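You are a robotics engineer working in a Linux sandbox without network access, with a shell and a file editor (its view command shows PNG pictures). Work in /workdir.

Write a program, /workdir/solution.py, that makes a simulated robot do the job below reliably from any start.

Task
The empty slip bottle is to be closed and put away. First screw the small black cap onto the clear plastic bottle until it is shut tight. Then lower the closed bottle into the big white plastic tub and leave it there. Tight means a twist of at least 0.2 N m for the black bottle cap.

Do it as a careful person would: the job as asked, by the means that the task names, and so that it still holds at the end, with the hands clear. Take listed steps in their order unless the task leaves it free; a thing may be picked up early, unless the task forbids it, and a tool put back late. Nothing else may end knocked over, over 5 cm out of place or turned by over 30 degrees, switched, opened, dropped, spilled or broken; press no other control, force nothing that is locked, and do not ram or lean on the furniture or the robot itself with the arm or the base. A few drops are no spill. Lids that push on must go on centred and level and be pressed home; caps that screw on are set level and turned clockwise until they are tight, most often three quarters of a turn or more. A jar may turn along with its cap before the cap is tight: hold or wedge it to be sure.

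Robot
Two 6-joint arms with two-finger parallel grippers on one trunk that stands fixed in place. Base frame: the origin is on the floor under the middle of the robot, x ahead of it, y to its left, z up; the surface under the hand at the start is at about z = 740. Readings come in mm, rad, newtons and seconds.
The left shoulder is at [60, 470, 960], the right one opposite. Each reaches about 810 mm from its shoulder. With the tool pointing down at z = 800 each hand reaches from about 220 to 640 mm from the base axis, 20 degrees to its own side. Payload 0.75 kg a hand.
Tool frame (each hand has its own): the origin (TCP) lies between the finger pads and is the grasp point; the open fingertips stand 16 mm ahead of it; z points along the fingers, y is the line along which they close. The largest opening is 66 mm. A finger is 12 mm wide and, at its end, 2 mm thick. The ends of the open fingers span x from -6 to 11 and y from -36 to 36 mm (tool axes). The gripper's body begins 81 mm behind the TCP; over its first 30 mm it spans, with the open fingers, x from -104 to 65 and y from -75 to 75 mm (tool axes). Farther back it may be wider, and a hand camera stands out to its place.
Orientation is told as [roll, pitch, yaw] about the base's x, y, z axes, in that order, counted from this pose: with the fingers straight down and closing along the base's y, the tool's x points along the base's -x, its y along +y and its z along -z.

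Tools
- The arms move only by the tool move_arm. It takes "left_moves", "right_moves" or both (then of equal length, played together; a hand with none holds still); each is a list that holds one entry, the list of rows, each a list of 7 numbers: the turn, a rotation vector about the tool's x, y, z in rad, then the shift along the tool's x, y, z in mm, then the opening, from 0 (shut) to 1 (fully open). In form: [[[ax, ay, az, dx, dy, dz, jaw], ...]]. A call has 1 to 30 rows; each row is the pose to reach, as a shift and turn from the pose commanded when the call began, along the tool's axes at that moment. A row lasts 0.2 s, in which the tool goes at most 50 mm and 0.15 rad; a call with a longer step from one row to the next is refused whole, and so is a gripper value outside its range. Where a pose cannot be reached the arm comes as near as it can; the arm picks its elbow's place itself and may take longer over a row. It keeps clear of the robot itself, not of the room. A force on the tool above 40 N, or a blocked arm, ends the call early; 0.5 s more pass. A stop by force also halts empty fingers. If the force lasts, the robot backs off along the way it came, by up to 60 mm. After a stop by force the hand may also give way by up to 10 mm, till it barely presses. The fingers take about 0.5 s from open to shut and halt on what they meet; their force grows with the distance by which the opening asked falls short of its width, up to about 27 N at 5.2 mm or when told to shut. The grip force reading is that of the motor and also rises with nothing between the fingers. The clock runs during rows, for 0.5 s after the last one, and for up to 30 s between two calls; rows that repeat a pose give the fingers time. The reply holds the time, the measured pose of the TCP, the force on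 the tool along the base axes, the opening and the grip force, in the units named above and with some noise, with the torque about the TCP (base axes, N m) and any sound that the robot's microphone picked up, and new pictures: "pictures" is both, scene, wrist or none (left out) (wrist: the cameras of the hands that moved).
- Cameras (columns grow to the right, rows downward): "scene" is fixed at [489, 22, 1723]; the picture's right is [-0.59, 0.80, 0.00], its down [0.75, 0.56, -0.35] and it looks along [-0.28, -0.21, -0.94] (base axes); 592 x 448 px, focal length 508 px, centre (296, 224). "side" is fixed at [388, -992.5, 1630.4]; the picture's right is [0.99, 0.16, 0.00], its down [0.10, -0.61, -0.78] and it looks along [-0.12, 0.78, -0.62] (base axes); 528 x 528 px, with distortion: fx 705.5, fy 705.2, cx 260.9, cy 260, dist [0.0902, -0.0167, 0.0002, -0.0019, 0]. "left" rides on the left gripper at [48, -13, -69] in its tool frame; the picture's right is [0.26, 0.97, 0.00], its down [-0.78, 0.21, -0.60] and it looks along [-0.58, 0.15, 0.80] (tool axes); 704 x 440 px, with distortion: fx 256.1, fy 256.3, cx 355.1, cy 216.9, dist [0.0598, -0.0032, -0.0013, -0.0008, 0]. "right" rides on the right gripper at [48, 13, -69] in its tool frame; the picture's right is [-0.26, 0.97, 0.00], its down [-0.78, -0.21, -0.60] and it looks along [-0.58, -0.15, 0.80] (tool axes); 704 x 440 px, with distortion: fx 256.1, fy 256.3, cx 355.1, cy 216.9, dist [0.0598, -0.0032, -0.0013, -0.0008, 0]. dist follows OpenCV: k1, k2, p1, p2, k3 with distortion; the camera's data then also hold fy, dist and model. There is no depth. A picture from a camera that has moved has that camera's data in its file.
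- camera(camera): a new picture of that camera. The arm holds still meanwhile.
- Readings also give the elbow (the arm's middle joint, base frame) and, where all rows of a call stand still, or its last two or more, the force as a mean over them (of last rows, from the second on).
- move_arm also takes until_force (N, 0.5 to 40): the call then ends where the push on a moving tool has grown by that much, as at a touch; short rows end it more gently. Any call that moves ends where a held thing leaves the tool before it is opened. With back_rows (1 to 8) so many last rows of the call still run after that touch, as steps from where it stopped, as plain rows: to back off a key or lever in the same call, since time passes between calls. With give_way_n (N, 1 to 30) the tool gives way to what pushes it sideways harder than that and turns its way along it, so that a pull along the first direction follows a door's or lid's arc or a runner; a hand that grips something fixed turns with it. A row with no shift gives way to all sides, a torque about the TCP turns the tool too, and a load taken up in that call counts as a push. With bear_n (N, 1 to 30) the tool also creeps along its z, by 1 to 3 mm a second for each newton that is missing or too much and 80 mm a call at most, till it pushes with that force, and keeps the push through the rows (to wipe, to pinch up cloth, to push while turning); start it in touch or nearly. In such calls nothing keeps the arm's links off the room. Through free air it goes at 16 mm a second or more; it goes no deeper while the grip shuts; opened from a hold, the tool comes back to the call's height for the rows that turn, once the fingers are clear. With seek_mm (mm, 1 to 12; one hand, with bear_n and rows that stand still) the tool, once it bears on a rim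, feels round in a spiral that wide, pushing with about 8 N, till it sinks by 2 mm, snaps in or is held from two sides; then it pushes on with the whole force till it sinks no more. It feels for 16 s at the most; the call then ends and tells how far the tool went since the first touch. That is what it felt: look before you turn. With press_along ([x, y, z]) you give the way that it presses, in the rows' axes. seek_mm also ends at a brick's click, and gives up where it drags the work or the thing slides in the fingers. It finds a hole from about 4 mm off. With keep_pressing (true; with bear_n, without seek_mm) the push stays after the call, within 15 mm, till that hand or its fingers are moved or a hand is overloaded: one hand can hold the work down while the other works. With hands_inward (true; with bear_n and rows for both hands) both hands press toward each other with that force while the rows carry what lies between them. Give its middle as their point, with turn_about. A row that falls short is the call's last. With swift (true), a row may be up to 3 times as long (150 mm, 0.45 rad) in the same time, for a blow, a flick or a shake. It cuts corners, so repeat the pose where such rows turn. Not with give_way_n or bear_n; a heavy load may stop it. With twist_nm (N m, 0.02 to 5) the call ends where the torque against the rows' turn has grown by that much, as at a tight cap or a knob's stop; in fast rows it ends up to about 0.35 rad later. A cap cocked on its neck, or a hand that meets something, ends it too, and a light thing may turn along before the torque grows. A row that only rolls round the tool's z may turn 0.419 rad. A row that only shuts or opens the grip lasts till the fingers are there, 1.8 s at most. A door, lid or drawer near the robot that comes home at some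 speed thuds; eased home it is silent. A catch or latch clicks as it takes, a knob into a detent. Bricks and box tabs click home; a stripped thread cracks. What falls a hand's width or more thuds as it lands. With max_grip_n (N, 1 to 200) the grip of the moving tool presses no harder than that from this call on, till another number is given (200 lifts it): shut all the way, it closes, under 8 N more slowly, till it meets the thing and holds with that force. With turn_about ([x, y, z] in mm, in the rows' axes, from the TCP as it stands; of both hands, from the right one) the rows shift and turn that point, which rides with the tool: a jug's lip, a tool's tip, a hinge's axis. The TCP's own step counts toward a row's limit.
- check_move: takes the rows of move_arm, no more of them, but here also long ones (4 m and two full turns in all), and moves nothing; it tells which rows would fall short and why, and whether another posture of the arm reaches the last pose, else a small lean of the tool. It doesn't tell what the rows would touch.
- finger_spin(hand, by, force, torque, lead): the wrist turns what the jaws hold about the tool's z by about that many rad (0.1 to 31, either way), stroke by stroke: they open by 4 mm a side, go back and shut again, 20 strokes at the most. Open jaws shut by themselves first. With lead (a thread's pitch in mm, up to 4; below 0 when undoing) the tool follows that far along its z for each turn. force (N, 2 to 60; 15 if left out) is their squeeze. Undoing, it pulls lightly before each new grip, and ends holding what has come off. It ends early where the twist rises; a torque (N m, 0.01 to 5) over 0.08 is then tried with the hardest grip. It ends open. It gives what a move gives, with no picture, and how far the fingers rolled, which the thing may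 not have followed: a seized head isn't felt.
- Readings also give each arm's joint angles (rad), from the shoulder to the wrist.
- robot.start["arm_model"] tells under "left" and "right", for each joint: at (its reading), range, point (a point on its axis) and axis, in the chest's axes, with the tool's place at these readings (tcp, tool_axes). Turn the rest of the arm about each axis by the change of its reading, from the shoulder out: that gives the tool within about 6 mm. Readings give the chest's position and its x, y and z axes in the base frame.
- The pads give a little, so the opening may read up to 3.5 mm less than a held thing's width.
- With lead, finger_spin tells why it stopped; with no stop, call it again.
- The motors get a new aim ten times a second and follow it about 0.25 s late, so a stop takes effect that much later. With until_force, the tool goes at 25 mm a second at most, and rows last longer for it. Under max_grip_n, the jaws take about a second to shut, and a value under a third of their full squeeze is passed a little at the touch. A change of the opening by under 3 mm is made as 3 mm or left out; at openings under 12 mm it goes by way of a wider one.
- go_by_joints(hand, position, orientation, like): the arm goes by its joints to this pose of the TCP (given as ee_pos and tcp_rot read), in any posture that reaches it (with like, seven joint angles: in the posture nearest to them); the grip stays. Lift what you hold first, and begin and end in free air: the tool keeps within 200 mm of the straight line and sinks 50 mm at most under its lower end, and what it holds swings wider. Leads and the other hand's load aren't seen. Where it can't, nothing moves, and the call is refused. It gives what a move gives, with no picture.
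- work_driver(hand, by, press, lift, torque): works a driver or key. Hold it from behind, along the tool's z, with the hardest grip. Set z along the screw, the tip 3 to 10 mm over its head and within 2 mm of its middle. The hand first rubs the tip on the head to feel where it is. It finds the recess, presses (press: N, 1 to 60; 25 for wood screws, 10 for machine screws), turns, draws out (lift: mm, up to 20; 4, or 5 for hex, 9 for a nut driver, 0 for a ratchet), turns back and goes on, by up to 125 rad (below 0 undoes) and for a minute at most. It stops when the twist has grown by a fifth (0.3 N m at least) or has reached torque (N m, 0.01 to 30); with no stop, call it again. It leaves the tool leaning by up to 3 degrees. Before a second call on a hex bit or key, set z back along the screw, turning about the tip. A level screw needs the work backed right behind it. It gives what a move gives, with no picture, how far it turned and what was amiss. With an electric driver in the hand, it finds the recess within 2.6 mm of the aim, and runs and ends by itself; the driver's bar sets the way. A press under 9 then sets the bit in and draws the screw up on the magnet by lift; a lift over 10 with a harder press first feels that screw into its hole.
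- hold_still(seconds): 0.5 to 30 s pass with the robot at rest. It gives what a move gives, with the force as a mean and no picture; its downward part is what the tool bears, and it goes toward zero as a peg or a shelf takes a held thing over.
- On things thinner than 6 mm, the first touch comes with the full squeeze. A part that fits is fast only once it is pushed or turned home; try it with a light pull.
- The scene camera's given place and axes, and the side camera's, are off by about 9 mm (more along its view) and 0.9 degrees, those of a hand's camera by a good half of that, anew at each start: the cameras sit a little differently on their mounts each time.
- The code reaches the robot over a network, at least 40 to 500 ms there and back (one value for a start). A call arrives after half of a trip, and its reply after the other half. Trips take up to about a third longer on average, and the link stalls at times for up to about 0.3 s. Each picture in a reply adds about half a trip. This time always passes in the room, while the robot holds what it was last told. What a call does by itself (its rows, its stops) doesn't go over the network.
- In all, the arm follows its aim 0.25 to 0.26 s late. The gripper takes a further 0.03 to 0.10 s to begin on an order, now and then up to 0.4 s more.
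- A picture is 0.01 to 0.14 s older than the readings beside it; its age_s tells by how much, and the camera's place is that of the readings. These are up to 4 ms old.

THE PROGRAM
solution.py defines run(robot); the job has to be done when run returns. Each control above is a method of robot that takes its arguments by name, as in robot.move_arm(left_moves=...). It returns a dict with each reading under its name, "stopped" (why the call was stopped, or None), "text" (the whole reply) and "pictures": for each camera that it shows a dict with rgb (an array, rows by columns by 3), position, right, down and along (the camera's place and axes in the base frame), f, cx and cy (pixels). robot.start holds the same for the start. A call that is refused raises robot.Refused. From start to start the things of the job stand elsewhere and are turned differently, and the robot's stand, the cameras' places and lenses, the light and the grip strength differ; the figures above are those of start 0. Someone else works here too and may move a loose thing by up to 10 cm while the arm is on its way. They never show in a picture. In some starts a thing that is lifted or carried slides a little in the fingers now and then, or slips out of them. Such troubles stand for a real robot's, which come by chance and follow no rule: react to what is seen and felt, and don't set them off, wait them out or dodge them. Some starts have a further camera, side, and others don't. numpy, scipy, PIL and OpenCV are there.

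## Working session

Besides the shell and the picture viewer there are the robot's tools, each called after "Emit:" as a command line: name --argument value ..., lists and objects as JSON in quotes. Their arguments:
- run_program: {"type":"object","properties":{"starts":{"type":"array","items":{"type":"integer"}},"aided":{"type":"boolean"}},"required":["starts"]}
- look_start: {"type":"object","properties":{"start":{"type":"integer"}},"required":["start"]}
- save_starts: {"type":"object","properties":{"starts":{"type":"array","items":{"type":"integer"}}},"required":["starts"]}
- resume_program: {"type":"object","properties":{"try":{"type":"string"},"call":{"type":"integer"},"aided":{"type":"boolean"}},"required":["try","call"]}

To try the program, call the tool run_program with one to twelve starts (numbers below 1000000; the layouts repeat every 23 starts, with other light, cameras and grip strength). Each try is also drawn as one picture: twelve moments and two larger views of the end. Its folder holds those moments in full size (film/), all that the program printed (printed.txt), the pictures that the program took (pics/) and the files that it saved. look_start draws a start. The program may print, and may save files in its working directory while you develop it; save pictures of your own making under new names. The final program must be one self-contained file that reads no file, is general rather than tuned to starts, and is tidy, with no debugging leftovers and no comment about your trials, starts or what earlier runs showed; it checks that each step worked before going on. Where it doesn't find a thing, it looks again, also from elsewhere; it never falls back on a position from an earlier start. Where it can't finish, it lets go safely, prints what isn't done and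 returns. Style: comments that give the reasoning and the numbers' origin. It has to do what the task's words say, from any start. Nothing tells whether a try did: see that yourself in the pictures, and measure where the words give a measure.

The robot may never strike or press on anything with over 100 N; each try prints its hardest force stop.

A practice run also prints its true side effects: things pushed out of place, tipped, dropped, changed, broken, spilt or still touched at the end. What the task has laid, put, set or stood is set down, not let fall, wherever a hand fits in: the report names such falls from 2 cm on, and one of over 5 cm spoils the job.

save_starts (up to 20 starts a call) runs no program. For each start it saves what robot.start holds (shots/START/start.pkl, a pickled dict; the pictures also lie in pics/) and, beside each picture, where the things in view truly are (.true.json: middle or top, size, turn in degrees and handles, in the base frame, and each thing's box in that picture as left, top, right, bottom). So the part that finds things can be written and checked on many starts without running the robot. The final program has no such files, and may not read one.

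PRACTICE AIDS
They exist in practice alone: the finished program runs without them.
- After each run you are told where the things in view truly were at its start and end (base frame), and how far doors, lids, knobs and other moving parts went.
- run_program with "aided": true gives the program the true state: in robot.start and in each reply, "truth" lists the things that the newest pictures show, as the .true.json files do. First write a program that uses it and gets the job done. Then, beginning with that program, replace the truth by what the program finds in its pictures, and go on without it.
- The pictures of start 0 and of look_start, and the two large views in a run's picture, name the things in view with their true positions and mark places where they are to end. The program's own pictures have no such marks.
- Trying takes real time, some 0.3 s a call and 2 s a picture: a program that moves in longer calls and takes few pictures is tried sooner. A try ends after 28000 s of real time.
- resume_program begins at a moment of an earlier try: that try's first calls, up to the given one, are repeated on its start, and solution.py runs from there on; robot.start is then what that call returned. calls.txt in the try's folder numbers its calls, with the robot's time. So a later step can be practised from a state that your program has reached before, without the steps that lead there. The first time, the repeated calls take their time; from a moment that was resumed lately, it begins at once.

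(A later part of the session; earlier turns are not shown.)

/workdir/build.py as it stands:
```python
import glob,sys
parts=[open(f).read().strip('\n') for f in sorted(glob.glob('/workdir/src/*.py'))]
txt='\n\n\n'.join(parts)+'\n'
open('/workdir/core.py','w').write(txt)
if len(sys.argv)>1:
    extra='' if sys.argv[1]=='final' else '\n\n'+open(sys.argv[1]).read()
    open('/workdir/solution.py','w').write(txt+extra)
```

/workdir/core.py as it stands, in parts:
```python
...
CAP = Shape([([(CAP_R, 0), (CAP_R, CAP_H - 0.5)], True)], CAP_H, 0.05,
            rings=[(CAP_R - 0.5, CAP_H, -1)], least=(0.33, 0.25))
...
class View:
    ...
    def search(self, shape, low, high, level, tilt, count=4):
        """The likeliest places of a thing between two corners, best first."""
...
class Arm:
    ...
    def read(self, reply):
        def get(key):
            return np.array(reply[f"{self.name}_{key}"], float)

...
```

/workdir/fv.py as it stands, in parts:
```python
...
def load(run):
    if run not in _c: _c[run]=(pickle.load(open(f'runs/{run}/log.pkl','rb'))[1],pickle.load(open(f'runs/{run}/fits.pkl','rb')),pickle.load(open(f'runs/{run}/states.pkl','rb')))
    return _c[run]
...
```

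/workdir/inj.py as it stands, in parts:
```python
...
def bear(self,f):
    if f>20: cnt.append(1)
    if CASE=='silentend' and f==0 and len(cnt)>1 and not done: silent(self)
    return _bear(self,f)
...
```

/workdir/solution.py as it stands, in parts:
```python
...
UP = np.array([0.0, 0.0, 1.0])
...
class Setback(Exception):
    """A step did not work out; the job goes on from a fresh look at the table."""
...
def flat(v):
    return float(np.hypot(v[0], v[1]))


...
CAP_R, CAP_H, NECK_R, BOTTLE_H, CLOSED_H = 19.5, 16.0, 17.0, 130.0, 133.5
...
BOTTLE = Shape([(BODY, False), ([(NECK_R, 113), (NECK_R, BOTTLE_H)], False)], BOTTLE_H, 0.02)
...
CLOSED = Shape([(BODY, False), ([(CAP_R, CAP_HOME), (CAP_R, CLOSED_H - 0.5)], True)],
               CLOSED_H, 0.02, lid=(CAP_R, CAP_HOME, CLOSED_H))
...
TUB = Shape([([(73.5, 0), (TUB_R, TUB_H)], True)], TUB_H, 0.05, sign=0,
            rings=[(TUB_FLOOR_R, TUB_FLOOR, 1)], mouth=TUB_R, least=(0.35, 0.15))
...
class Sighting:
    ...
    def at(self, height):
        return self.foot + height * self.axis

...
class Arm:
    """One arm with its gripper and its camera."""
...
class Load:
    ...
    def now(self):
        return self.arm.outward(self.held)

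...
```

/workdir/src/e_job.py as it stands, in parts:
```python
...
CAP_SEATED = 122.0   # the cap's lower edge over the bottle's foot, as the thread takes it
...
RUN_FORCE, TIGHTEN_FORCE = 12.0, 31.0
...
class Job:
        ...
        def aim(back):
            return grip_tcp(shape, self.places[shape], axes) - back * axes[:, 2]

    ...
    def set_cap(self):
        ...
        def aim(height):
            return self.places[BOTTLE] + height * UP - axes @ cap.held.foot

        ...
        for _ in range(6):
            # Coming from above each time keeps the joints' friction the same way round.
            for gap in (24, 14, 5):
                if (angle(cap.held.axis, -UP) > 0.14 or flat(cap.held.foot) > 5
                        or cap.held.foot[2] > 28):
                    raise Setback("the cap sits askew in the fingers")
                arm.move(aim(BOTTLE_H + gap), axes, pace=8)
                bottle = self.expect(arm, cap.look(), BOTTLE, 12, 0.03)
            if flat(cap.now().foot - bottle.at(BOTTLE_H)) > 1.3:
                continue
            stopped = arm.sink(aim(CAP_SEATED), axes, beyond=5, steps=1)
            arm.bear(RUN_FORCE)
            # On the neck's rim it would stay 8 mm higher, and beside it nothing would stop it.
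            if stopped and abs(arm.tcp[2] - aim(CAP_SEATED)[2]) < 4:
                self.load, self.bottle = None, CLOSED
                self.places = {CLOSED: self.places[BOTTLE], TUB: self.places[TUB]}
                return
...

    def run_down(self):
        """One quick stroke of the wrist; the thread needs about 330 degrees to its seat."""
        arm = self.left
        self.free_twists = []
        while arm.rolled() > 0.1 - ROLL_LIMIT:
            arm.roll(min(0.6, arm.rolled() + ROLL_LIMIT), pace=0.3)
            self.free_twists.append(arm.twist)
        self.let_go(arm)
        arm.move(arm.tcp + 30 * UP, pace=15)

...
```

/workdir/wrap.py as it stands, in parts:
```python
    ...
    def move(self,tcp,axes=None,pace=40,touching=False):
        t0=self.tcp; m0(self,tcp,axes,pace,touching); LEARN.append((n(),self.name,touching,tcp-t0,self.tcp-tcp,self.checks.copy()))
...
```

```bash
cd /workdir && python3 - <<'E'
import pickle,numpy as np
np.set_printoptions(precision=1,suppress=True,linewidth=200)
for run,a,b in (('031_start117',111,120),('031_start125',108,117)):
    start,log=pickle.load(open(f'runs/{run}/log.pkl','rb'))
    print(run)
    for i in range(a,b):
        n,kw,rep=log[i]
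        tr={t['name']:t for t in rep.get('truth',[])}
        f=lambda k:(tr[k]['centre'],tr[k]['yaw'],tr[k]['tilt']) if k in tr else None
        print(i+1,rep['clock'],len(kw.get('right_moves',[[]])[0]),rep['right_ee_pos'],rep['right_tcp_rot'],rep['right_ft_force'],rep['right_gripper_width'],f('slip bottle'),f('black bottle cap'))
E
grep -aE "roll|Setback|grip|take|tighten|run_down" runs/031_start201/printed.txt | cut -c1-190 | head -70; cat pool.py
```

```text
031_start117
112 200.3 1 [373.5, -164.8, 1008.3] [-0.04, -0.426, 0.778] [-8.3, -10.3, -3.7] 38.4 ([375.0, -156.0, 944.0], -170.0, 1) ([374.0, -157.0, 1004.0], -53.0, 1)
113 203.2 10 [390.6, -137.6, 889.9] [-0.031, -0.43, 0.752] [-0.1, -1.3, 4.4] 38.4 ([393.0, -129.0, 825.0], -172.0, 1) ([392.0, -129.0, 885.0], -55.0, 1)
114 204.0 1 [390.5, -137.7, 889.6] [-0.032, -0.427, 0.752] [0.9, -2.2, 5.0] 38.4 ([393.0, -129.0, 825.0], -172.0, 1) ([392.0, -129.0, 885.0], -55.0, 1)
115 206.4 8 [394.5, -133.9, 873.2] [-0.033, -0.459, 0.66] [2.1, 0.7, 15.0] 38.4 ([396.0, -126.0, 808.0], -178.0, 0) ([396.0, -126.0, 868.0], -61.0, 0)
116 208.0 5 [395.3, -134.0, 873.4] [-0.035, -0.461, 0.654] [0.9, 0.6, -1.9] 38.4 ([397.0, -126.0, 809.0], -179.0, 0) ([397.0, -126.0, 869.0], -61.0, 0)
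117 209.2 2 [395.0, -133.8, 873.4] [-0.032, -0.461, 0.651] [2.2, 4.1, -0.8] 65.9 ([406.0, -137.0, 809.0], 179.0, 1) ([406.0, -136.0, 869.0], -64.0, 1)
118 211.2 7 [379.6, -145.6, 915.0] [-0.033, -0.468, 0.652] [9.5, 10.0, -5.6] 65.9 ([407.0, -138.0, 808.0], 178.0, 0) ([407.0, -138.0, 869.0], -64.0, 0)
119 212.0 1 [379.4, -145.7, 915.1] [-0.033, -0.468, 0.652] [8.8, 8.6, -5.4] 65.9 ([407.0, -138.0, 808.0], 178.0, 0) ([407.0, -138.0, 869.0], -64.0, 0)
120 216.3 13 [269.5, -430.2, 1080.4] [-0.021, 0.037, 1.086] [0.7, 0.3, -10.0] 65.9 ([407.0, -138.0, 808.0], 178.0, 0) ([407.0, -138.0, 869.0], -64.0, 0)
031_start125
109 195.9 1 [456.8, -151.1, 1015.7] [-0.026, -0.51, 0.655] [-11.1, -9.6, -2.4] 38.1 ([464.0, -150.0, 944.0], -170.0, 2) ([463.0, -150.0, 1005.0], -69.0, 2)
110 198.9 10 [475.3, -126.4, 897.7] [-0.035, -0.513, 0.635] [1.8, 1.0, 6.1] 38.1 ([484.0, -126.0, 826.0], -172.0, 2) ([481.0, -126.0, 887.0], -70.0, 2)
111 199.7 1 [475.2, -126.5, 897.4] [-0.035, -0.513, 0.637] [1.6, 0.6, 5.6] 38.1 ([483.0, -126.0, 826.0], -172.0, 2) ([481.0, -126.0, 886.0], -70.0, 2)
112 202.2 8 [478.4, -123.5, 879.5] [-0.021, -0.548, 0.52] [1.0, 0.2, 12.6] 38.1 ([487.0, -124.0, 809.0], -178.0, 2) ([485.0, -124.0, 869.0], -76.0, 2)
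113 203.8 5 [478.3, -123.2, 880.6] [-0.014, -0.548, 0.51] [2.5, 2.0, 0.6] 37.8 ([487.0, -123.0, 809.0], -178.0, 1) ([485.0, -123.0, 870.0], -77.0, 1)
114 205.0 2 [478.9, -123.1, 881.0] [-0.018, -0.553, 0.51] [0.7, 0.2, -0.3] 66.0 ([489.0, -122.0, 809.0], -178.0, 0) ([489.0, -122.0, 869.0], -76.0, 0)
115 207.0 7 [461.3, -133.6, 919.8] [-0.016, -0.553, 0.51] [13.8, 11.8, -4.1] 66.0 ([489.0, -122.0, 809.0], -178.0, 0) ([489.0, -122.0, 869.0], -76.0, 0)
116 207.8 1 [461.1, -133.7, 919.8] [-0.016, -0.552, 0.51] [13.2, 12.4, -4.3] 66.0 ([489.0, -122.0, 809.0], -178.0, 0) ([489.0, -122.0, 869.0], -76.0, 0)
117 211.5 14 [269.9, -430.4, 1078.1] [-0.058, 0.005, 1.089] [2.7, 1.9, -8.7] 66.0 ([489.0, -122.0, 809.0], -178.0, 0) ([489.0, -122.0, 869.0], -76.0, 0)
[6] t=6.8 take ['right', 'BOT', 0.09, 0] {}
  [15] grip r 0 -> 33.3 32.5N
  [22] grip r 66.0 -> 66.0 0.0N
[24] t=60.8 take ['left', 'CAP'] {'roll': np.float64(0.3000000000000025)}
  [35] grip l 0 -> 37.9 32.7N
[64] t=131.7 run_down [] {}
  [65] roll 2.28 T 0.08 F [-4.3 14.2 12.7] tcp [249.1 -33.2 875.4] w37.9 rel -29 bot [251.0, -26.0, 804.0] y34 t1 cap [250.0, -27.0, 870.0] t6
  [66] roll 1.68 T 0.11 F [-3.5  9.7 10.8] tcp [249.2 -33.2 875.4] w37.9 rel -62 bot [251.0, -26.0, 804.0] y33 t1 cap [250.0, -27.0, 870.0] t6
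  [67] roll 1.08 T 0.15 F [-1.4  2.4 13.9] tcp [249.2 -33.7 875.6] w37.9 rel -94 bot [251.0, -27.0, 805.0] y31 t1 cap [250.0, -28.0, 870.0] t6
  [68] roll 0.48 T 0.07 F [-4.6 12.6 10.9] tcp [249.7 -33.1 875.7] w37.9 rel -127 bot [252.0, -28.0, 805.0] y29 t1 cap [251.0, -28.0, 870.0] t5
  [69] roll -0.12 T 0.11 F [-2.  10.2 11.6] tcp [250.3 -32.9 875.5] w37.9 rel -159 bot [252.0, -28.0, 804.0] y27 t0 cap [251.0, -28.0, 870.0] t4
  [70] roll -0.72 T 0.03 F [  3.5 -12.2  18.7] tcp [250.6 -33.4 874.8] w37.9 rel 170 bot [251.0, -30.0, 805.0] y24 t1 cap [250.0, -29.0, 869.0] t2
  [71] roll -1.32 T 0.10 F [ 0.   0.4 10.9] tcp [250.6 -34.6 874.2] w37.9 rel 138 bot [250.0, -30.0, 805.0] y21 t1 cap [250.0, -30.0, 868.0] t1
  [72] roll -1.92 T 0.17 F [-5.1 14.6  8.9] tcp [250.2 -34.4 873.8] w37.9 rel 111 bot [249.0, -28.0, 804.0] y14 t0 cap [249.0, -29.0, 868.0] t1
  [73] roll -2.52 T 0.09 F [-1.9  6.9  9.1] tcp [249.2 -34.9 873.6] w37.9 rel 79 bot [249.0, -27.0, 805.0] y12 t1 cap [248.0, -28.0, 868.0] t1
  [74] roll -2.80 T 0.10 F [ 0.2 -0.7 11.2] tcp [248.8 -35.1 873.6] w37.9 rel 63 bot [249.0, -27.0, 805.0] y12 t1 cap [248.0, -28.0, 868.0] t1
  [76] grip l 66.0 -> 66.0 0.1N
[77] t=146.9 tighten [] {}
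[77] t=146.9 reach_for ['left', 'CLO'] {'roll': 2.8}
  [85] grip l 0 -> 38.5 33.3N
  [87] roll 2.67 T 0.17 F [-3.4 12.1 20.6] tcp [250.2 -31.3 872.6] w38.5 rel 52 bot [251.0, -26.0, 804.0] y11 t0 cap [250.0, -26.0, 867.0] t0
  [88] roll 2.47 T 0.14 F [  4.  -12.1  29. ] tcp [250.4 -31.5 872.4] w38.5 rel 40 bot [251.0, -26.0, 804.0] y11 t0 cap [250.0, -26.0, 867.0] t0
  [89] roll 2.27 T 0.14 F [-4.2 18.8 20. ] tcp [250.6 -31.5 872.4] w38.5 rel 30 bot [251.0, -26.0, 804.0] y10 t0 cap [251.0, -26.0, 867.0] t0
  [90] roll 2.07 T 0.16 F [ 3.6 -7.5 27.6] tcp [250.7 -31.7 872.2] w38.5 rel 19 bot [251.0, -26.0, 804.0] y10 t0 cap [251.0, -26.0, 867.0] t0
  [91] roll 1.87 T 0.14 F [ 1.8 -3.9 25.7] tcp [250.5 -31.5 872.2] w38.5 rel 7 bot [250.0, -26.0, 804.0] y10 t0 cap [251.0, -26.0, 866.0] t1
  [92] roll 1.67 T 0.19 F [  6.8 -20.8  31. ] tcp [250.5 -31.6 871.9] w38.5 rel -3 bot [250.0, -26.0, 804.0] y9 t0 cap [250.0, -26.0, 866.0] t0
  [93] roll 1.47 T 0.18 F [-4.1 15.6 20.2] tcp [250.5 -31.4 871.9] w38.5 rel -15 bot [250.0, -26.0, 804.0] y9 t0 cap [250.0, -26.0, 866.0] t1
  [94] roll 1.26 T 0.12 F [ 1.5 -3.9 24.6] tcp [250.2 -31.5 871.5] w38.5 rel -27 bot [250.0, -26.0, 804.0] y9 t0 cap [250.0, -26.0, 866.0] t1
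  [95] roll 1.06 T 0.15 F [ 1.9 -6.5 25.7] tcp [250.1 -31.6 871.3] w38.5 rel -38 bot [250.0, -26.0, 804.0] y9 t0 cap [250.0, -26.0, 866.0] t1
  [96] roll 0.87 T 0.10 F [ 3.2 -6.6 27.1] tcp [249.9 -31.6 871.2] w38.5 rel -49 bot [250.0, -26.0, 804.0] y8 t0 cap [250.0, -26.0, 866.0] t1
  [97] roll 0.67 T 0.18 F [ 2.7 -2.9 25.4] tcp [249.8 -31.6 871.1] w38.5 rel -60 bot [250.0, -25.0, 804.0] y8 t0 cap [250.0, -26.0, 866.0] t1
  [98] roll 0.46 T 0.11 F [  3.6 -10.7  27.4] tcp [250.1 -31.4 870.8] w38.5 rel -71 bot [250.0, -25.0, 804.0] y8 t0 cap [250.0, -26.0, 866.0] t1
  [99] roll 0.27 T 0.14 F [ 1.4 -1.4 24.4] tcp [249.9 -31.4 870.7] w38.5 rel -82 bot [250.0, -25.0, 804.0] y7 t0 cap [250.0, -26.0, 865.0] t1
  [100] roll 0.06 T 0.09 F [ 0.  -0.1 24.8] tcp [249.9 -31.2 870.5] w38.5 rel -94 bot [250.0, -25.0, 804.0] y7 t0 cap [250.0, -26.0, 865.0] t0
  [101] roll -0.14 T 0.14 F [-0.2  0.2 25. ] tcp [250.  -31.2 870.4] w38.5 rel -105 bot [250.0, -25.0, 804.0] y7 t0 cap [250.0, -25.0, 865.0] t0
  [102] roll -0.34 T 0.15 F [-2.2  4.7 23.5] tcp [250.  -31.1 870.3] w38.5 rel -117 bot [250.0, -25.0, 804.0] y7 t0 cap [250.0, -25.0, 865.0] t0
  [103] roll -0.54 T 0.14 F [-2.4  7.4 22.9] tcp [249.8 -31.1 870.3] w38.5 rel -127 bot [250.0, -25.0, 804.0] y6 t0 cap [250.0, -25.0, 865.0] t0
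  [104] roll -0.74 T 0.12 F [-2.3  6.9 23. ] tcp [249.9 -31.1 870.1] w38.5 rel -138 bot [250.0, -25.0, 804.0] y6 t0 cap [250.0, -25.0, 865.0] t1
  [105] roll -0.94 T 0.12 F [-1.4  3.3 23.5] tcp [249.9 -31.1 870. ] w38.5 rel -150 bot [250.0, -25.0, 804.0] y6 t0 cap [250.0, -25.0, 865.0] t1
  [106] roll -1.13 T 0.18 F [-2.7  7.5 21.2] tcp [249.9 -31.  869.8] w38.5 rel -160 bot [250.0, -25.0, 804.0] y5 t0 cap [250.0, -25.0, 865.0] t1
  [107] roll -1.33 T 0.32 F [-0.7  0.  22.3] tcp [250.7 -30.8 869.7] w38.5 rel -168 bot [251.0, -25.0, 804.0] y2 t0 cap [251.0, -25.0, 865.0] t1
  [108] roll -1.52 T 0.33 F [-0.3  0.8 21.7] tcp [252.1 -30.5 869.4] w38.5 rel -171 bot [253.0, -24.0, 804.0] y-6 t0 cap [252.0, -25.0, 865.0] t1
  [109] roll -1.72 T 0.36 F [ 4.7 -9.7 26.1] tcp [252.5 -30.4 869.4] w38.5 rel -172 bot [253.0, -24.0, 804.0] y-17 t0 cap [253.0, -25.0, 864.0] t1
  [110] roll -1.92 T 0.31 F [ 2.5 -2.5 22.1] tcp [252.6 -30.2 869.3] w38.5 rel -173 bot [253.0, -24.0, 804.0] y-27 t0 cap [253.0, -25.0, 864.0] t1
  [111] roll -2.12 T 0.34 F [-4.7 15.  18.8] tcp [252.6 -30.2 869.2] w38.5 rel -173 bot [253.0, -24.0, 804.0] y-39 t0 cap [253.0, -25.0, 864.0] t1
  [113] roll -2.31 T 0.42 F [ 0.6 -1.1 26.5] tcp [253.2 -30.2 869.1] w38.5 rel -176 bot [254.0, -25.0, 804.0] y-47 t0 cap [253.0, -25.0, 864.0] t1
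  [114] roll -2.52 T 0.31 F [-4.1 10.4 24. ] tcp [253.2 -30.2 869.1] w38.5 rel -176 bot [254.0, -25.0, 804.0] y-58 t0 cap [253.0, -25.0, 864.0] t0
  [115] roll -2.72 T 0.41 F [-3.2  5.5 24.1] tcp [253.1 -30.  869. ] w38.5 rel -177 bot [254.0, -25.0, 804.0] y-69 t0 cap [253.0, -25.0, 864.0] t0
  [118] grip l 66.0 -> 65.5 0.1N
[120] t=202.4 take ['right', 'CLO', 0.0, 0] {}
  [130] grip r 0 -> 38.2 32.7N
  [146] grip r 66.0 -> 66.0 0.0N
import pickle,sys,glob,numpy as np,cv2
np.set_printoptions(linewidth=200,suppress=True,precision=2)
def seq(run):
    start,log=pickle.load(open(f'{run}/log.pkl','rb')); tr={}; out=[]; rel0=None; last=None; tot=0; free=[]; stroke=0; grip=0
    for i,(n,kw,rep) in enumerate(log):
        for t in rep.get('truth',[]): tr[t['name']]=t
        if 'slip bottle' not in tr or 'black bottle cap' not in tr: continue
        rel=tr['black bottle cap']['yaw']-tr['slip bottle']['yaw']
        isroll=False
        if n=='move_arm' and 'left_moves' in kw:
            rows=np.array(kw['left_moves'][0]); isroll=rows[-1,6]==0 and rows[-1,2]>0.01 and np.abs(rows[-1,[0,1,3,4,5]]).max()==0
            if rows[-1,6]==1 and out: stroke=1
        isroll=isroll and np.hypot(*np.subtract(tr['black bottle cap']['centre'],tr['slip bottle']['centre'])[:2])<4
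        if out or isroll: tot+=-((rel-last+180)%360-180)
        last=rel
        if isroll:
            R=__import__('scipy.spatial.transform',fromlist=['x']).Rotation.from_euler('xyz',rep['left_tcp_rot']).as_matrix()
            out.append((tot,np.dot(rep['left_torque'],R[:,2]),rep['left_ft_force'][2],stroke,rep['left_grip_force'],rep['left_ee_pos'][2],np.linalg.norm(rep['left_ft_force'])))
    return np.array(out),tot
if __name__=='__main__':
    im=np.full((620,1300,3),255,np.uint8); X=lambda a:int(40+(a-290)*15); Y=lambda t:int(560-t*1100)
    for g in np.arange(0,.51,.1): cv2.line(im,(35,Y(g)),(1300,Y(g)),(200,200,200)); cv2.putText(im,f'{g:.1f}',(2,Y(g)+4),0,.4,(0,0,0))
    for a in range(290,375,10): cv2.line(im,(X(a),0),(X(a),600),(200,200,200)); cv2.putText(im,str(a),(X(a)-10,612),0,.4,(0,0,0))
    rng=np.random.default_rng(1)
    for d in sorted(sum((glob.glob(f'runs/{a}_start*') for a in sys.argv[1:]),[])):
        S,tot=seq(d)
        if not len(S): continue
        idle=np.median(S[S[:,3]==0,1]); col=tuple(int(c) for c in rng.integers(0,220,3)); peak=np.maximum.accumulate(S[:,0])
        new=np.r_[True,S[1:,0]>peak[:-1]+1]
        for s,nw in zip(S,new): cv2.circle(im,(X(s[0]+rng.uniform(-.3,.3)),Y(s[1]-idle)),4 if nw else 1,col,-1)
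        pl=S[(S[:,0]>=tot-5)&(S[:,3]>0)]
        print(d[5:],'total',tot,'idle %.3f'%idle,'grip %.0f'%S[-1,4],'plateau n',len(pl),'T %.3f Fz %.1f ratio %.4f'%(pl[:,1].mean()-idle,pl[:,2].mean(),(pl[:,1].mean()-idle+.045)/pl[:,2].mean()),'first stroke',S[S[:,3]==0,0].max(),'Fmax %.0f'%S[:,6].max())
    cv2.imwrite('v/t.png',im)
```

```bash
cd /workdir && python3 - <<'E'
import pickle,glob,numpy as np
np.set_printoptions(precision=1,suppress=True,linewidth=200)
ds=[];tilts=[]
for d in sorted(glob.glob('runs/0[1-3]*_start*')):
    try: start,log=pickle.load(open(f'{d}/log.pkl','rb'))
    except Exception: continue
    tr={}; jaw={'left':1,'right':1}; first=True
    for i,(n,kw,rep) in enumerate(log):
        before=dict(tr)
        for t in rep.get('truth',[]): tr[t['name']]=t
        if n!='move_arm' or 'slip bottle' not in before: continue
        for h in jaw:
            if f'{h}_moves' in kw:
                rows=np.array(kw[f'{h}_moves'][0]); j=rows[-1,6]
                if j==1 and jaw[h]==0:
                    mv=np.subtract(tr['slip bottle']['centre'],before['slip bottle']['centre'])
                    ds.append(np.hypot(*mv[:2]))
                    if ds[-1]>4: print(d,i+1,h,mv,'tilt',before['slip bottle']['tilt'],tr['slip bottle']['tilt'],'z',before['slip bottle']['centre'][2],'rot',rep[f'{h}_tcp_rot'])
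                if first and h=='left' and j==0 and rows[-1,2]>0.3 and np.abs(rows[-1,[0,1,3,4,5]]).max()==0 and 'black bottle cap' in tr and np.hypot(*np.subtract(tr['black bottle cap']['centre'],tr['slip bottle']['centre'])[:2])<4 and tr['black bottle cap']['centre'][2]<880:
                    first=False; tilts.append((d[5:],tr['black bottle cap']['tilt'],tr['black bottle cap']['centre'][2]))
                jaw[h]=j
print(len(ds),np.percentile(ds,[50,90,99]))
print(len(tilts),[t for t in tilts if t[1]>2 or t[2]>869])
E
sed -n '/take \[.left., .CAP/,/run_down/p' runs/031_start201/printed.txt | cut -c1-230
```

```text
runs/014_start5 137 right [-5. -1. -2.] tilt 4 0 z 810.0 rot [-0.038, 0.031, 0.326]
runs/014_start8 129 right [-11.  -5.  -3.] tilt 6 0 z 811.0 rot [-0.016, 0.103, 0.503]
runs/015_start19 113 right [-3. -3. -2.] tilt 4 0 z 810.0 rot [0.048, -0.384, 1.25]
runs/015_start21 134 right [-2. -4. -1.] tilt 2 0 z 810.0 rot [0.005, -0.431, 0.888]
runs/025_start165 83 left [106. -52. -58.] tilt 4 98 z 833.0 rot [0.019, 0.078, 2.555]
runs/031_start117 117 right [  9. -11.   0.] tilt 0 1 z 809.0 rot [-0.032, -0.461, 0.651]
294 [1.  1.4 5.6]
75 [('015_start22', 5, 869.0), ('019_start26', 13, 871.0), ('031_start201', 6, 870.0)]
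[24] t=60.8 take ['left', 'CAP'] {'roll': np.float64(0.3000000000000025)}
[24] t=60.8 reach_for ['left', 'CAP', 0.0, 0.3] {}
  [28] l spot BOT [249.3 -21.3 734. ] tool [ -22.4 -118.1  201.8] tilt [-3.4 -1.8] s0.79/0.93 skew [-1.6  3.3] tcp [317.6  90.2 929.1] rel -124 bot [250.0, -21.0, 804.0] y34 t0 cap [310.0, 90.0, 747.0] t0
  [28] l spot CAP [311.9  87.3 735.6] tool [ -3.4   5.7 193.5] tilt [-3.4 -1.8] s0.77/1.00 skew [-1.7  3.3] tcp [317.6  90.2 929.1] rel -124 bot [250.0, -21.0, 804.0] y34 t0 cap [310.0, 90.0, 747.0] t0
  [30] l spot BOT [245.6 -23.5 736.1] tool [ -17.8 -127.9  108.5] tilt [-0.1 -0.3] s0.90/0.32 skew [-1.8  3.5] tcp [312.   87.3 844.5] rel -124 bot [250.0, -21.0, 804.0] y34 t0 cap [310.0, 90.0, 747.0] t0
  [30] l spot CAP [309.5  85.2 736.7] tool [ -0.8  -2.6 107.8] tilt [-0.3 -0.8] s0.83/1.00 skew [-1.7  4. ] tcp [312.   87.3 844.5] rel -124 bot [250.0, -21.0, 804.0] y34 t0 cap [310.0, 90.0, 747.0] t0
  [32] l spot BOT None tcp [310.2  84.8 788.1] rel -124 bot [250.0, -21.0, 804.0] y34 t0 cap [310.0, 90.0, 747.0] t0
  [32] l spot CAP [309.1  85.7 736.7] tool [ 0.5 -0.9 51.4] tilt [ 1.  -1.1] s0.83/1.00 skew [-0.3  4. ] tcp [310.2  84.8 788.1] rel -124 bot [250.0, -21.0, 804.0] y34 t0 cap [310.0, 90.0, 747.0] t0
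  [34] l spot BOT None tcp [308.3  86.6 754.8] rel -124 bot [250.0, -21.0, 804.0] y34 t0 cap [310.0, 90.0, 747.0] t0
  [34] l spot CAP [308.6  85.  736.2] tool [-1.5 -1.2 18.6] tilt [ 0.3 -0.8] s0.81/1.00 skew [0.  4.3] tcp [308.3  86.6 754.8] rel -124 bot [250.0, -21.0, 804.0] y34 t0 cap [310.0, 90.0, 747.0] t0
  [35] grip l 0 -> 37.9 32.7N
  [37] load CAP tool [-1.7 -0.1 18.1] tilt [ 0.2 -0.9] s0.93/0.69 w37.9
  [41] load CAP tool [-1.6  0.3 18.2] tilt [0.3 1.2] s0.93/0.71 w37.9
  [41] l spot BOT [247.8 -27.3 734.9] tool [ -2.8  -4.3 193.3] tilt [ 0.8 -1.9] s0.82/0.79 skew [-1.7  5.4] tcp [246.3 -23.8 928.2] rel 4 bot [250.0, -21.0, 804.0] y34 t0 cap [246.0, -17.0, 922.0] t2
  [43] load CAP tool [-1.5  0.3 18.1] tilt [0.3 1.5] s0.93/0.70 w37.9
  [43] l spot BOT [248.  -27.4 735.4] tool [  2.6  -0.4 171.1] tilt [0.3 0.5] s0.81/0.77 skew [-1.8  5.6] tcp [248.4 -26.2 906.5] rel 4 bot [250.0, -21.0, 804.0] y34 t0 cap [248.0, -19.0, 900.0] t1
  [45] load CAP tool [-1.6  0.3 18.1] tilt [0.3 1.4] s0.94/0.70 w37.9
  [45] l spot BOT [248.  -27.6 735.6] tool [ -3.4  -0.1 161.3] tilt [ 0.2 -0.5] s0.81/0.69 skew [-2.2  5.7] tcp [248.5 -29.5 896.9] rel 4 bot [250.0, -21.0, 804.0] y34 t0 cap [249.0, -22.0, 891.0] t1
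  [47] load CAP tool [-1.6  0.3 18.1] tilt [0.3 1.4] s0.91/0.70 w37.9
  [47] l spot BOT [248.4 -28.  736. ] tool [  1.2  -0.3 148. ] tilt [0.1 0.4] s0.79/0.73 skew [-2.4  5.7] tcp [248.4 -27.7 884. ] rel 4 bot [250.0, -21.0, 805.0] y34 t0 cap [249.0, -20.0, 878.0] t2
  [49] load CAP tool [-1.6  0.3 18.1] tilt [0.4 1.5] s0.93/0.70 w37.9
  [49] l spot BOT [247.8 -27.7 735.3] tool [ -2.    1.1 174.4] tilt [-0.1  0.1] s0.81/0.76 skew [-2.   5.7] tcp [248.6 -30.1 909.7] rel 4 bot [250.0, -21.0, 804.0] y34 t0 cap [249.0, -23.0, 903.0] t2
  [51] load CAP tool [-1.6  0.3 18.1] tilt [0.3 1.4] s0.94/0.70 w37.9
  [51] l spot BOT [247.8 -27.5 735.5] tool [ -2.2   1.1 160.8] tilt [-0.2 -0.1] s0.82/0.69 skew [-2.   5.9] tcp [248.4 -29.5 896.3] rel 4 bot [250.0, -21.0, 804.0] y34 t0 cap [249.0, -22.0, 890.0] t2
  [53] load CAP tool [-1.5  0.3 18. ] tilt [0.3 1.5] s0.91/0.70 w37.9
  [53] l spot BOT [248.1 -27.7 735.7] tool [ -2.    0.4 151.6] tilt [-0.2 -0.1] s0.80/0.70 skew [-2.1  5.8] tcp [248.1 -29.4 887.3] rel 4 bot [250.0, -21.0, 804.0] y34 t0 cap [248.0, -22.0, 881.0] t2
  [54] sink True miss [ 0.8 -2.8  5.9] F [  3.1 -14.2  20. ]
  [55] bear 12.0 F [ 0.  -2.3 19.2] tcp [249.4 -32.2 881.5]
  [58] load CAP tool [-1.9  0.2 17.4] tilt [ 0.4 -2.8] s0.86/0.71 w37.9
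  [58] l spot BOT [248.6 -29.1 735.5] tool [ -0.6  -0.  173.2] tilt [-0.2 -0.1] s0.80/0.77 skew [-1.8  5.6] tcp [247.8 -29.5 908.7] rel 4 bot [251.0, -23.0, 804.0] y35 t0 cap [248.0, -22.0, 903.0] t5
  [60] load CAP tool [-1.8  0.2 17.3] tilt [ 0.4 -2.1] s0.86/0.71 w37.9
  [60] l spot BOT [248.5 -28.8 735.7] tool [  0.6  -0.9 158.6] tilt [0.1 0.5] s0.82/0.72 skew [-1.8  5.8] tcp [247.9 -29.6 894.3] rel 3 bot [251.0, -23.0, 804.0] y35 t0 cap [248.0, -23.0, 888.0] t6
  [62] load CAP tool [-1.9  0.2 17.4] tilt [ 0.4 -2.7] s0.85/0.71 w37.9
  [62] l spot BOT [248.9 -29.6 735.6] tool [ -2.5  -0.3 152.1] tilt [-0.1 -0.2] s0.81/0.71 skew [-2.2  5.6] tcp [248.5 -31.4 887.7] rel 3 bot [251.0, -23.0, 804.0] y35 t0 cap [249.0, -24.0, 882.0] t6
  [63] sink True miss [ 0.4 -2.2  0.5] F [  3.4 -13.5  13.9]
  [64] bear 12.0 F [-4.3 12.5 11.8] tcp [249.3 -33.4 875.5]
[64] t=131.7 run_down [] {}
```

```bash
cd /workdir && python3 - <<'E'
import re,glob,numpy as np
rows=[]
for d in sorted(glob.glob('runs/0[1-3]*_start*')):
    if int(d[5:8])<17: continue
    txt=open(f'{d}/printed.txt',errors='ignore').read().split('\n')
    seq=[];sinks=0;on=False;true=[]
    for k,l in enumerate(txt):
        if "take ['left', 'CAP']" in l: seq=[];sinks=0;on=True;true=[]
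        if not on: continue
        m=re.search(r'load CAP .*tilt \[\s*(\S+)\s+(\S+?)\s*\]',l)
        if m:
            seq.append((float(m[1]),float(m[2]),sinks))
            t=re.search(r'cap \[.*\] t(\d+)',txt[k+1]); true.append(int(t[1]) if t else -1)
        if ' sink ' in l: sinks+=1
        if 'run_down' in l or 'Setback' in l:
            on=False
            if len(seq)>1:
                a=np.array(seq[1:]); ab=np.hypot(a[:,0],a[:,1]); ch=np.hypot(*(a[:,:2]-a[0,:2]).T)
                rows.append((d[5:],round(ab.max(),1),round(ch.max(),1),sinks,max(true[1:]),l[:40] if 'Setback' in l else ''))
A=np.array([r[1:5] for r in rows]); print(len(rows),'abs pct',np.percentile(A[:,0],[50,75,90,95]),'change',np.percentile(A[:,1],[50,75,90,95]))
for r in rows:
    if r[1]>2.8 or r[2]>1.5 or r[3]>1 or r[4]>3: print(r)
E
```

```text
46 abs pct [2.25  2.775 3.5   4.   ] change [0.2   0.375 0.9   3.475]
('017_start20', np.float64(3.2), np.float64(0.7), 1, 5, '')
('017_start25', np.float64(3.7), np.float64(3.4), 1, 4, '')
('017_start27', np.float64(1.9), np.float64(0.2), 1, 5, '')
('017_start28', np.float64(2.7), np.float64(0.5), 1, 5, '')
('017_start29', np.float64(2.6), np.float64(0.2), 1, 4, '')
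('017_start30', np.float64(2.7), np.float64(0.5), 1, 4, '')
('017_start31', np.float64(3.1), np.float64(0.3), 1, 6, '')
('017_start33', np.float64(4.1), np.float64(0.4), 1, 5, '')
('017_start34', np.float64(2.3), np.float64(0.3), 1, 4, '')
('022_start105', np.float64(1.8), np.float64(0.2), 1, 4, '')
('022_start107', np.float64(1.7), np.float64(0.3), 1, 4, '')
('023_start113', np.float64(4.1), np.float64(0.3), 1, 6, '')
('024_start117', np.float64(2.6), np.float64(0.9), 1, 4, '')
('024_start121', np.float64(2.6), np.float64(0.3), 1, 6, '')
('024_start123', np.float64(2.9), np.float64(0.2), 1, 5, '')
('024_start125', np.float64(2.1), np.float64(3.5), 1, 2, '')
('025_start114', np.float64(2.7), np.float64(0.0), 0, 5, 'Setback: the cap sits askew in the finge')
('025_start119', np.float64(3.4), np.float64(0.1), 1, 5, '')
('025_start142', np.float64(2.2), np.float64(0.1), 1, 4, '')
('027_start137', np.float64(2.8), np.float64(0.1), 1, 4, '')
('027_start142', np.float64(2.6), np.float64(0.2), 1, 4, '')
('030_start205', np.float64(4.1), np.float64(0.4), 1, 4, '')
('031_start201', np.float64(2.8), np.float64(4.0), 2, 6, '')
('031_start205', np.float64(3.6), np.float64(5.5), 1, 4, '')
```

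```bash
cd /workdir && for r in 017_start25 024_start125 031_start205; do echo == $r; sed -n '/grip l 0/,/run_down/p' runs/$r/printed.txt | sed '/run_down/q' | grep -aE "load CAP|spot BOT|sink|bear|roll" | sed -E 's/l spot BOT.*(tilt \[[^]]*\]).*(bot .*)/   \1 \2/' | cut -c1-150 | tail -22; grep -a -m1 " roll " runs/$r/printed.txt | cut -c1-200; done
```

```text
== 017_start25
  [20] load CAP tool [-0.5  0.1 19.3] tilt [-0.3  0.1] s0.77/0.71 w38.1
  [24] load CAP tool [-1.1  0.5 19.9] tilt [-0.2  0.3] s0.66/0.72 w38.1
  [24]    tilt [ 0.7 -0.6] bot [494.0, 180.0, 804.0] y-21 t0 cap [506.0, 185.0, 912.0] t4
  [26] load CAP tool [-1.1  0.5 19.9] tilt [-0.2  0.1] s0.66/0.73 w38.1
  [26]    tilt [ 0.2 -0.5] bot [494.0, 180.0, 804.0] y-21 t0 cap [494.0, 180.0, 902.0] t4
  [28] load CAP tool [-1.1  0.5 19.9] tilt [-0.2  0.5] s0.65/0.72 w38.1
  [28]    tilt [0.2 0.3] bot [494.0, 180.0, 804.0] y-21 t0 cap [493.0, 181.0, 890.0] t3
  [30] load CAP tool [-0.6  0.4 19.3] tilt [-0.3  3.7] s0.67/0.71 w38.1
  [30]    tilt [-0.1  0.1] bot [494.0, 180.0, 804.0] y-21 t0 cap [494.0, 180.0, 882.0] t3
  [31] sink True miss [ 1.  -1.4 -1.1] F [ 7.2 -6.2 12.2]
  [32] bear 12.0 F [ 6.7 -4.1 16.4] tcp [494.8 182.  880.3]
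  [33] roll 2.17 T 0.00 F [-4.7  2.4 13.2] tcp [494.7 181.7 879.9] w38.1 rel 115 bot [495.0, 179.0, 804.0] y-21 t0 cap [495.0, 179.0, 868.0] t0
== 024_start125
  [19] sink True miss [ 0.6 -0.9  0.3] F [ 3.4 -4.6 16.6]
  [20] bear 0 F [-1.7  4.4 -1.9] tcp [386.9  66.5 868.8]
  [23]    tilt [1.1 5.1] bot [384.0, 66.0, 804.0] y-73 t0 cap [360.0, 190.0, 747.0] t0
[23] t=55.8 take ['left', 'CAP'] {'roll': np.float64(0.8000000000000029)}
  [26]    tilt [0.5 0.6] bot [384.0, 66.0, 804.0] y-73 t0 cap [360.0, 190.0, 747.0] t0
  [28] l spot BOT None tcp [362.7 194.4 842.6] rel -17 bot [384.0, 66.0, 804.0] y-73 t0 cap [360.0, 190.0, 747.0] t0
  [30] l spot BOT None tcp [361.2 194.7 787.1] rel -17 bot [384.0, 66.0, 804.0] y-73 t0 cap [360.0, 190.0, 747.0] t0
  [32] l spot BOT None tcp [360.7 194.1 756.4] rel -17 bot [384.0, 66.0, 804.0] y-73 t0 cap [360.0, 190.0, 747.0] t0
  [35] load CAP tool [-0.2 -0.  17.5] tilt [ 1.1 -1. ] s0.88/0.71 w38.1
  [39] load CAP tool [-0.3  0.3 17.6] tilt [ 1.  -1.9] s0.69/0.70 w38.1
  [39]    tilt [ 0.2 -1.8] bot [384.0, 66.0, 804.0] y-73 t0 cap [372.0, 67.0, 921.0] t2
  [41] load CAP tool [-0.3  0.4 17.6] tilt [ 1.1 -1.8] s0.68/0.71 w38.1
  [41]    tilt [-0.5  0.5] bot [384.0, 66.0, 804.0] y-73 t0 cap [384.0, 66.0, 899.0] t1
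  [43] load CAP tool [-0.2  0.4 17.4] tilt [ 1.1 -0.2] s0.70/0.71 w38.1
  [43]    tilt [-0.2  0.2] bot [384.0, 66.0, 804.0] y-73 t0 cap [385.0, 67.0, 891.0] t0
  [45] load CAP tool [ 0.1  0.3 17.1] tilt [1.  1.6] s0.73/0.69 w38.1
  [45]    tilt [0.2 0.1] bot [384.0, 66.0, 804.0] y-73 t0 cap [384.0, 67.0, 880.0] t0
  [46] sink True miss [ 0.2 -0.6 -0.6] F [ 5.1 -4.2 13.8]
  [47] bear 12.0 F [-8.3 10.4 13.1] tcp [385.5  69.4 875.4]
  [48] roll 2.20 T 0.06 F [-2.4  1.8 14.1] tcp [385.5  69.5 875. ] w38.1 rel 53 bot [383.0, 66.0, 804.0] y-74 t0 cap [383.0, 66.0, 868.0] t0
== 031_start205
  [20] load CAP tool [-1.   0.  18.3] tilt [-1.5 -0.2] s0.81/0.74 w38.6
  [24] load CAP tool [-0.8  0.3 18.3] tilt [-1.7  2.3] s0.73/0.74 w38.6
  [24]    tilt [ 2.2 -1.6] bot [440.0, 135.0, 804.0] y100 t0 cap [447.0, 135.0, 928.0] t4
  [26] load CAP tool [-0.7  0.2 18.1] tilt [-1.7  2.9] s0.73/0.74 w38.6
  [26]    tilt [0.5 0.3] bot [440.0, 135.0, 804.0] y100 t0 cap [441.0, 134.0, 901.0] t2
  [28] load CAP tool [-0.7  0.3 18.2] tilt [-1.7  2.7] s0.73/0.74 w38.6
  [28]    tilt [-0.1 -0.2] bot [440.0, 135.0, 804.0] y100 t0 cap [438.0, 135.0, 889.0] t2
  [30] load CAP tool [-1.1  0.3 18.6] tilt [-1.7 -3. ] s0.63/0.75 w38.6
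  [30]    tilt [-0.  0.] bot [440.0, 135.0, 804.0] y100 t0 cap [440.0, 136.0, 878.0] t2
  [32] load CAP tool [-0.7  0.2 18.1] tilt [-1.7  2.9] s0.72/0.74 w38.6
  [32]    tilt [-0.4 -0.3] bot [440.0, 135.0, 804.0] y100 t0 cap [439.0, 136.0, 900.0] t3
  [34] load CAP tool [-0.7  0.3 18.2] tilt [-1.7  2.6] s0.73/0.74 w38.6
  [34]    tilt [0.1 0.2] bot [440.0, 135.0, 804.0] y100 t0 cap [438.0, 136.0, 884.0] t2
  [36] load CAP tool [-1.1  0.3 18.7] tilt [-1.7 -3.2] s0.64/0.75 w38.6
  [36]    tilt [0.2 0.2] bot [440.0, 135.0, 805.0] y100 t0 cap [439.0, 136.0, 876.0] t2
  [37] sink True miss [ 1.3 -1.9  1.3] F [11.5 -9.1 16. ]
  [38] bear 12.0 F [ 0.1  1.  15.1] tcp [439.7 129.3 876.4]
  [39] roll 2.23 T 0.05 F [-2.2  1.3 15.3] tcp [439.  129.1 876.2] w38.6 rel -6 bot [440.0, 133.0, 804.0] y100 t0 cap [440.0, 133.0, 868.0] t1
```

```bash
cd /workdir && python3 - <<'E'
p='src/e_job.py'; s=open(p).read()
old=s[s.index("            if flat(cap.now().foot - bottle.at(BOTTLE_H)) > 1.3:"):s.index("    def run_down(self):")]
new='''            if flat(cap.now().foot - bottle.at(BOTTLE_H)) < 1.3:
                break
        else:
            raise Setback("the cap could not be centred over the neck")
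        stopped = arm.sink(aim(CAP_SEATED), axes, beyond=5, steps=1)
        arm.bear(RUN_FORCE)
        # On the neck's rim it would stay 8 mm higher, and beside it nothing would stop it.
        # Either may tip it in the fingers, so it is then put back and gripped level again.
        if not stopped or abs(arm.tcp[2] - aim(CAP_SEATED)[2]) > 4:
            arm.move(np.r_[arm.tcp[:2], aim(BOTTLE_H + 20)[2]], pace=5, touching=True)
            raise Setback("the cap did not go down over the neck")
        self.load, self.bottle = None, CLOSED
        self.places = {CLOSED: self.places[BOTTLE], TUB: self.places[TUB]}

'''
s=s.replace(old,new); open(p,'w').write(s)
s=open('inj.py').read()
if '_sink' not in s:
    s+='''
_sink=Arm.sink
def sink(self,tcp,axes,beyond=7.0,steps=3):
    if CASE.startswith('rim') and steps==1 and not done:
        done.append(1); off=np.array(eval(CASE[3:]),float); print('RIM OFFSET',off)
        self.move(self.tcp+off+6*UP,axes,pace=4); tcp=tcp+off
    return _sink(self,tcp,axes,beyond,steps)
Arm.sink=sink
'''
    open('inj.py','w').write(s)
E
cat inj.py wrap.py > wrap_inj.py && echo "['rim(4,0,0)','rim(0,-4,0)','rim(-3,3,0)']" > cases.txt && rm -f claim/* && python3 build.py wrap_inj.py && python3 -c "import ast;ast.parse(open('/workdir/solution.py').read())" && sed -n '/def set_cap/,/def run_down/p' src/e_job.py
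```

```text
    def set_cap(self):
        """Pick up the cap and lower it onto the neck, with the wrist wound up for a full turn."""
        arm = self.left
        cap = self.take(arm, CAP, roll=cap_roll(arm, self.places[CAP], self.others(CAP))[0])
        axes = arm.facing(self.places[BOTTLE], roll=ROLL_LIMIT)

        def aim(height):
            return self.places[BOTTLE] + height * UP - axes @ cap.held.foot

        self.travel(arm, aim(BOTTLE_H + 45), axes, ROLL_LIMIT)
        self.expect(arm, cap.look(), BOTTLE, 45)
        for _ in range(6):
            # Coming from above each time keeps the joints' friction the same way round.
            for gap in (24, 14, 5):
                if (angle(cap.held.axis, -UP) > 0.14 or flat(cap.held.foot) > 5
                        or cap.held.foot[2] > 28):
                    raise Setback("the cap sits askew in the fingers")
                arm.move(aim(BOTTLE_H + gap), axes, pace=8)
                bottle = self.expect(arm, cap.look(), BOTTLE, 12, 0.03)
            if flat(cap.now().foot - bottle.at(BOTTLE_H)) < 1.3:
                break
        else:
            raise Setback("the cap could not be centred over the neck")
        stopped = arm.sink(aim(CAP_SEATED), axes, beyond=5, steps=1)
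        arm.bear(RUN_FORCE)
        # On the neck's rim it would stay 8 mm higher, and beside it nothing would stop it.
        # Either may tip it in the fingers, so it is then put back and gripped level again.
        if not stopped or abs(arm.tcp[2] - aim(CAP_SEATED)[2]) > 4:
            arm.move(np.r_[arm.tcp[:2], aim(BOTTLE_H + 20)[2]], pace=5, touching=True)
            raise Setback("the cap did not go down over the neck")
        self.load, self.bottle = None, CLOSED
        self.places = {CLOSED: self.places[BOTTLE], TUB: self.places[TUB]}

    def run_down(self):
```

Emit:
run_program --starts '[114,119,201]' --aided true

```text
start 114: the program ran to its end; ended at 335 s after 150 calls; force stops 0; side effects: none; picture: runs/032_start114/film.png
truly, at the start (base frame, mm): slip bottle middle [265.0, 40.0, 804.0], turned 145.0 degrees; reclaim tub middle [444.0, -191.0, 805.0], turned -166.0 degrees; black bottle cap middle [360.0, 140.0, 747.0], turned -90.0 degrees; wire scoring tool middle [473.0, 259.0, 746.0], turned -86.0 degrees
truly, at the end (base frame, mm): slip bottle middle [449.0, -191.0, 808.0], turned 63.0 degrees; reclaim tub middle [444.0, -191.0, 805.0], turned -166.0 degrees; black bottle cap middle [449.0, -191.0, 869.0], turned 34.0 degrees; slip brush middle [468.0, 470.0, 746.0], turned -93.0 degrees; wooden spoon middle [512.0, 400.0, 747.0], turned -89.0 degrees; wire scoring tool middle [473.0, 259.0, 746.0], turned -86.0 degrees

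start 119: the program ran to its end; ended at 213 s after 105 calls; force stops 0; side effects: none; picture: runs/032_start119/film.png
truly, at the start (base frame, mm): slip bottle middle [384.0, 29.0, 804.0], turned -80.0 degrees; reclaim tub middle [405.0, -182.0, 805.0], turned 145.0 degrees; black bottle cap middle [360.0, 140.0, 747.0], turned -90.0 degrees; wire scoring tool middle [473.0, 259.0, 746.0], turned -86.0 degrees; wooden spoon middle [512.0, 400.0, 747.0], turned -89.0 degrees
truly, at the end (base frame, mm): slip bottle middle [400.0, -181.0, 808.0], turned 141.0 degrees; reclaim tub middle [405.0, -182.0, 805.0], turned 145.0 degrees; black bottle cap middle [400.0, -181.0, 869.0], turned -79.0 degrees; slip brush middle [468.0, 470.0, 746.0], turned -93.0 degrees; wire scoring tool middle [473.0, 259.0, 746.0], turned -86.0 degrees; wooden spoon middle [512.0, 400.0, 747.0], turned -89.0 degrees

start 201: the program ran to its end; ended at 917 s after 307 calls; force stops 0; side effects: none; picture: runs/032_start201/film.png
truly, at the start (base frame, mm): slip bottle middle [425.0, -44.0, 804.0], turned 15.0 degrees; reclaim tub middle [485.0, -288.0, 805.0], turned 98.0 degrees; black bottle cap middle [310.0, 90.0, 747.0], turned -90.0 degrees; wire scoring tool middle [423.0, 209.0, 746.0], turned -86.0 degrees
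truly, at the end (base frame, mm): slip bottle middle [348.0, -214.0, 772.0], turned -83.0 degrees; reclaim tub middle [485.0, -288.0, 805.0], turned 98.0 degrees; slip brush middle [418.0, 420.0, 746.0], turned -93.0 degrees; wooden spoon middle [462.0, 350.0, 747.0], turned -89.0 degrees; black bottle cap middle [408.0, -207.0, 772.0], turned 97.0 degrees; wire scoring tool middle [423.0, 209.0, 746.0], turned -86.0 degrees; black engobe brush middle [418.0, 650.0, 746.0], turned -88.0 degrees
```

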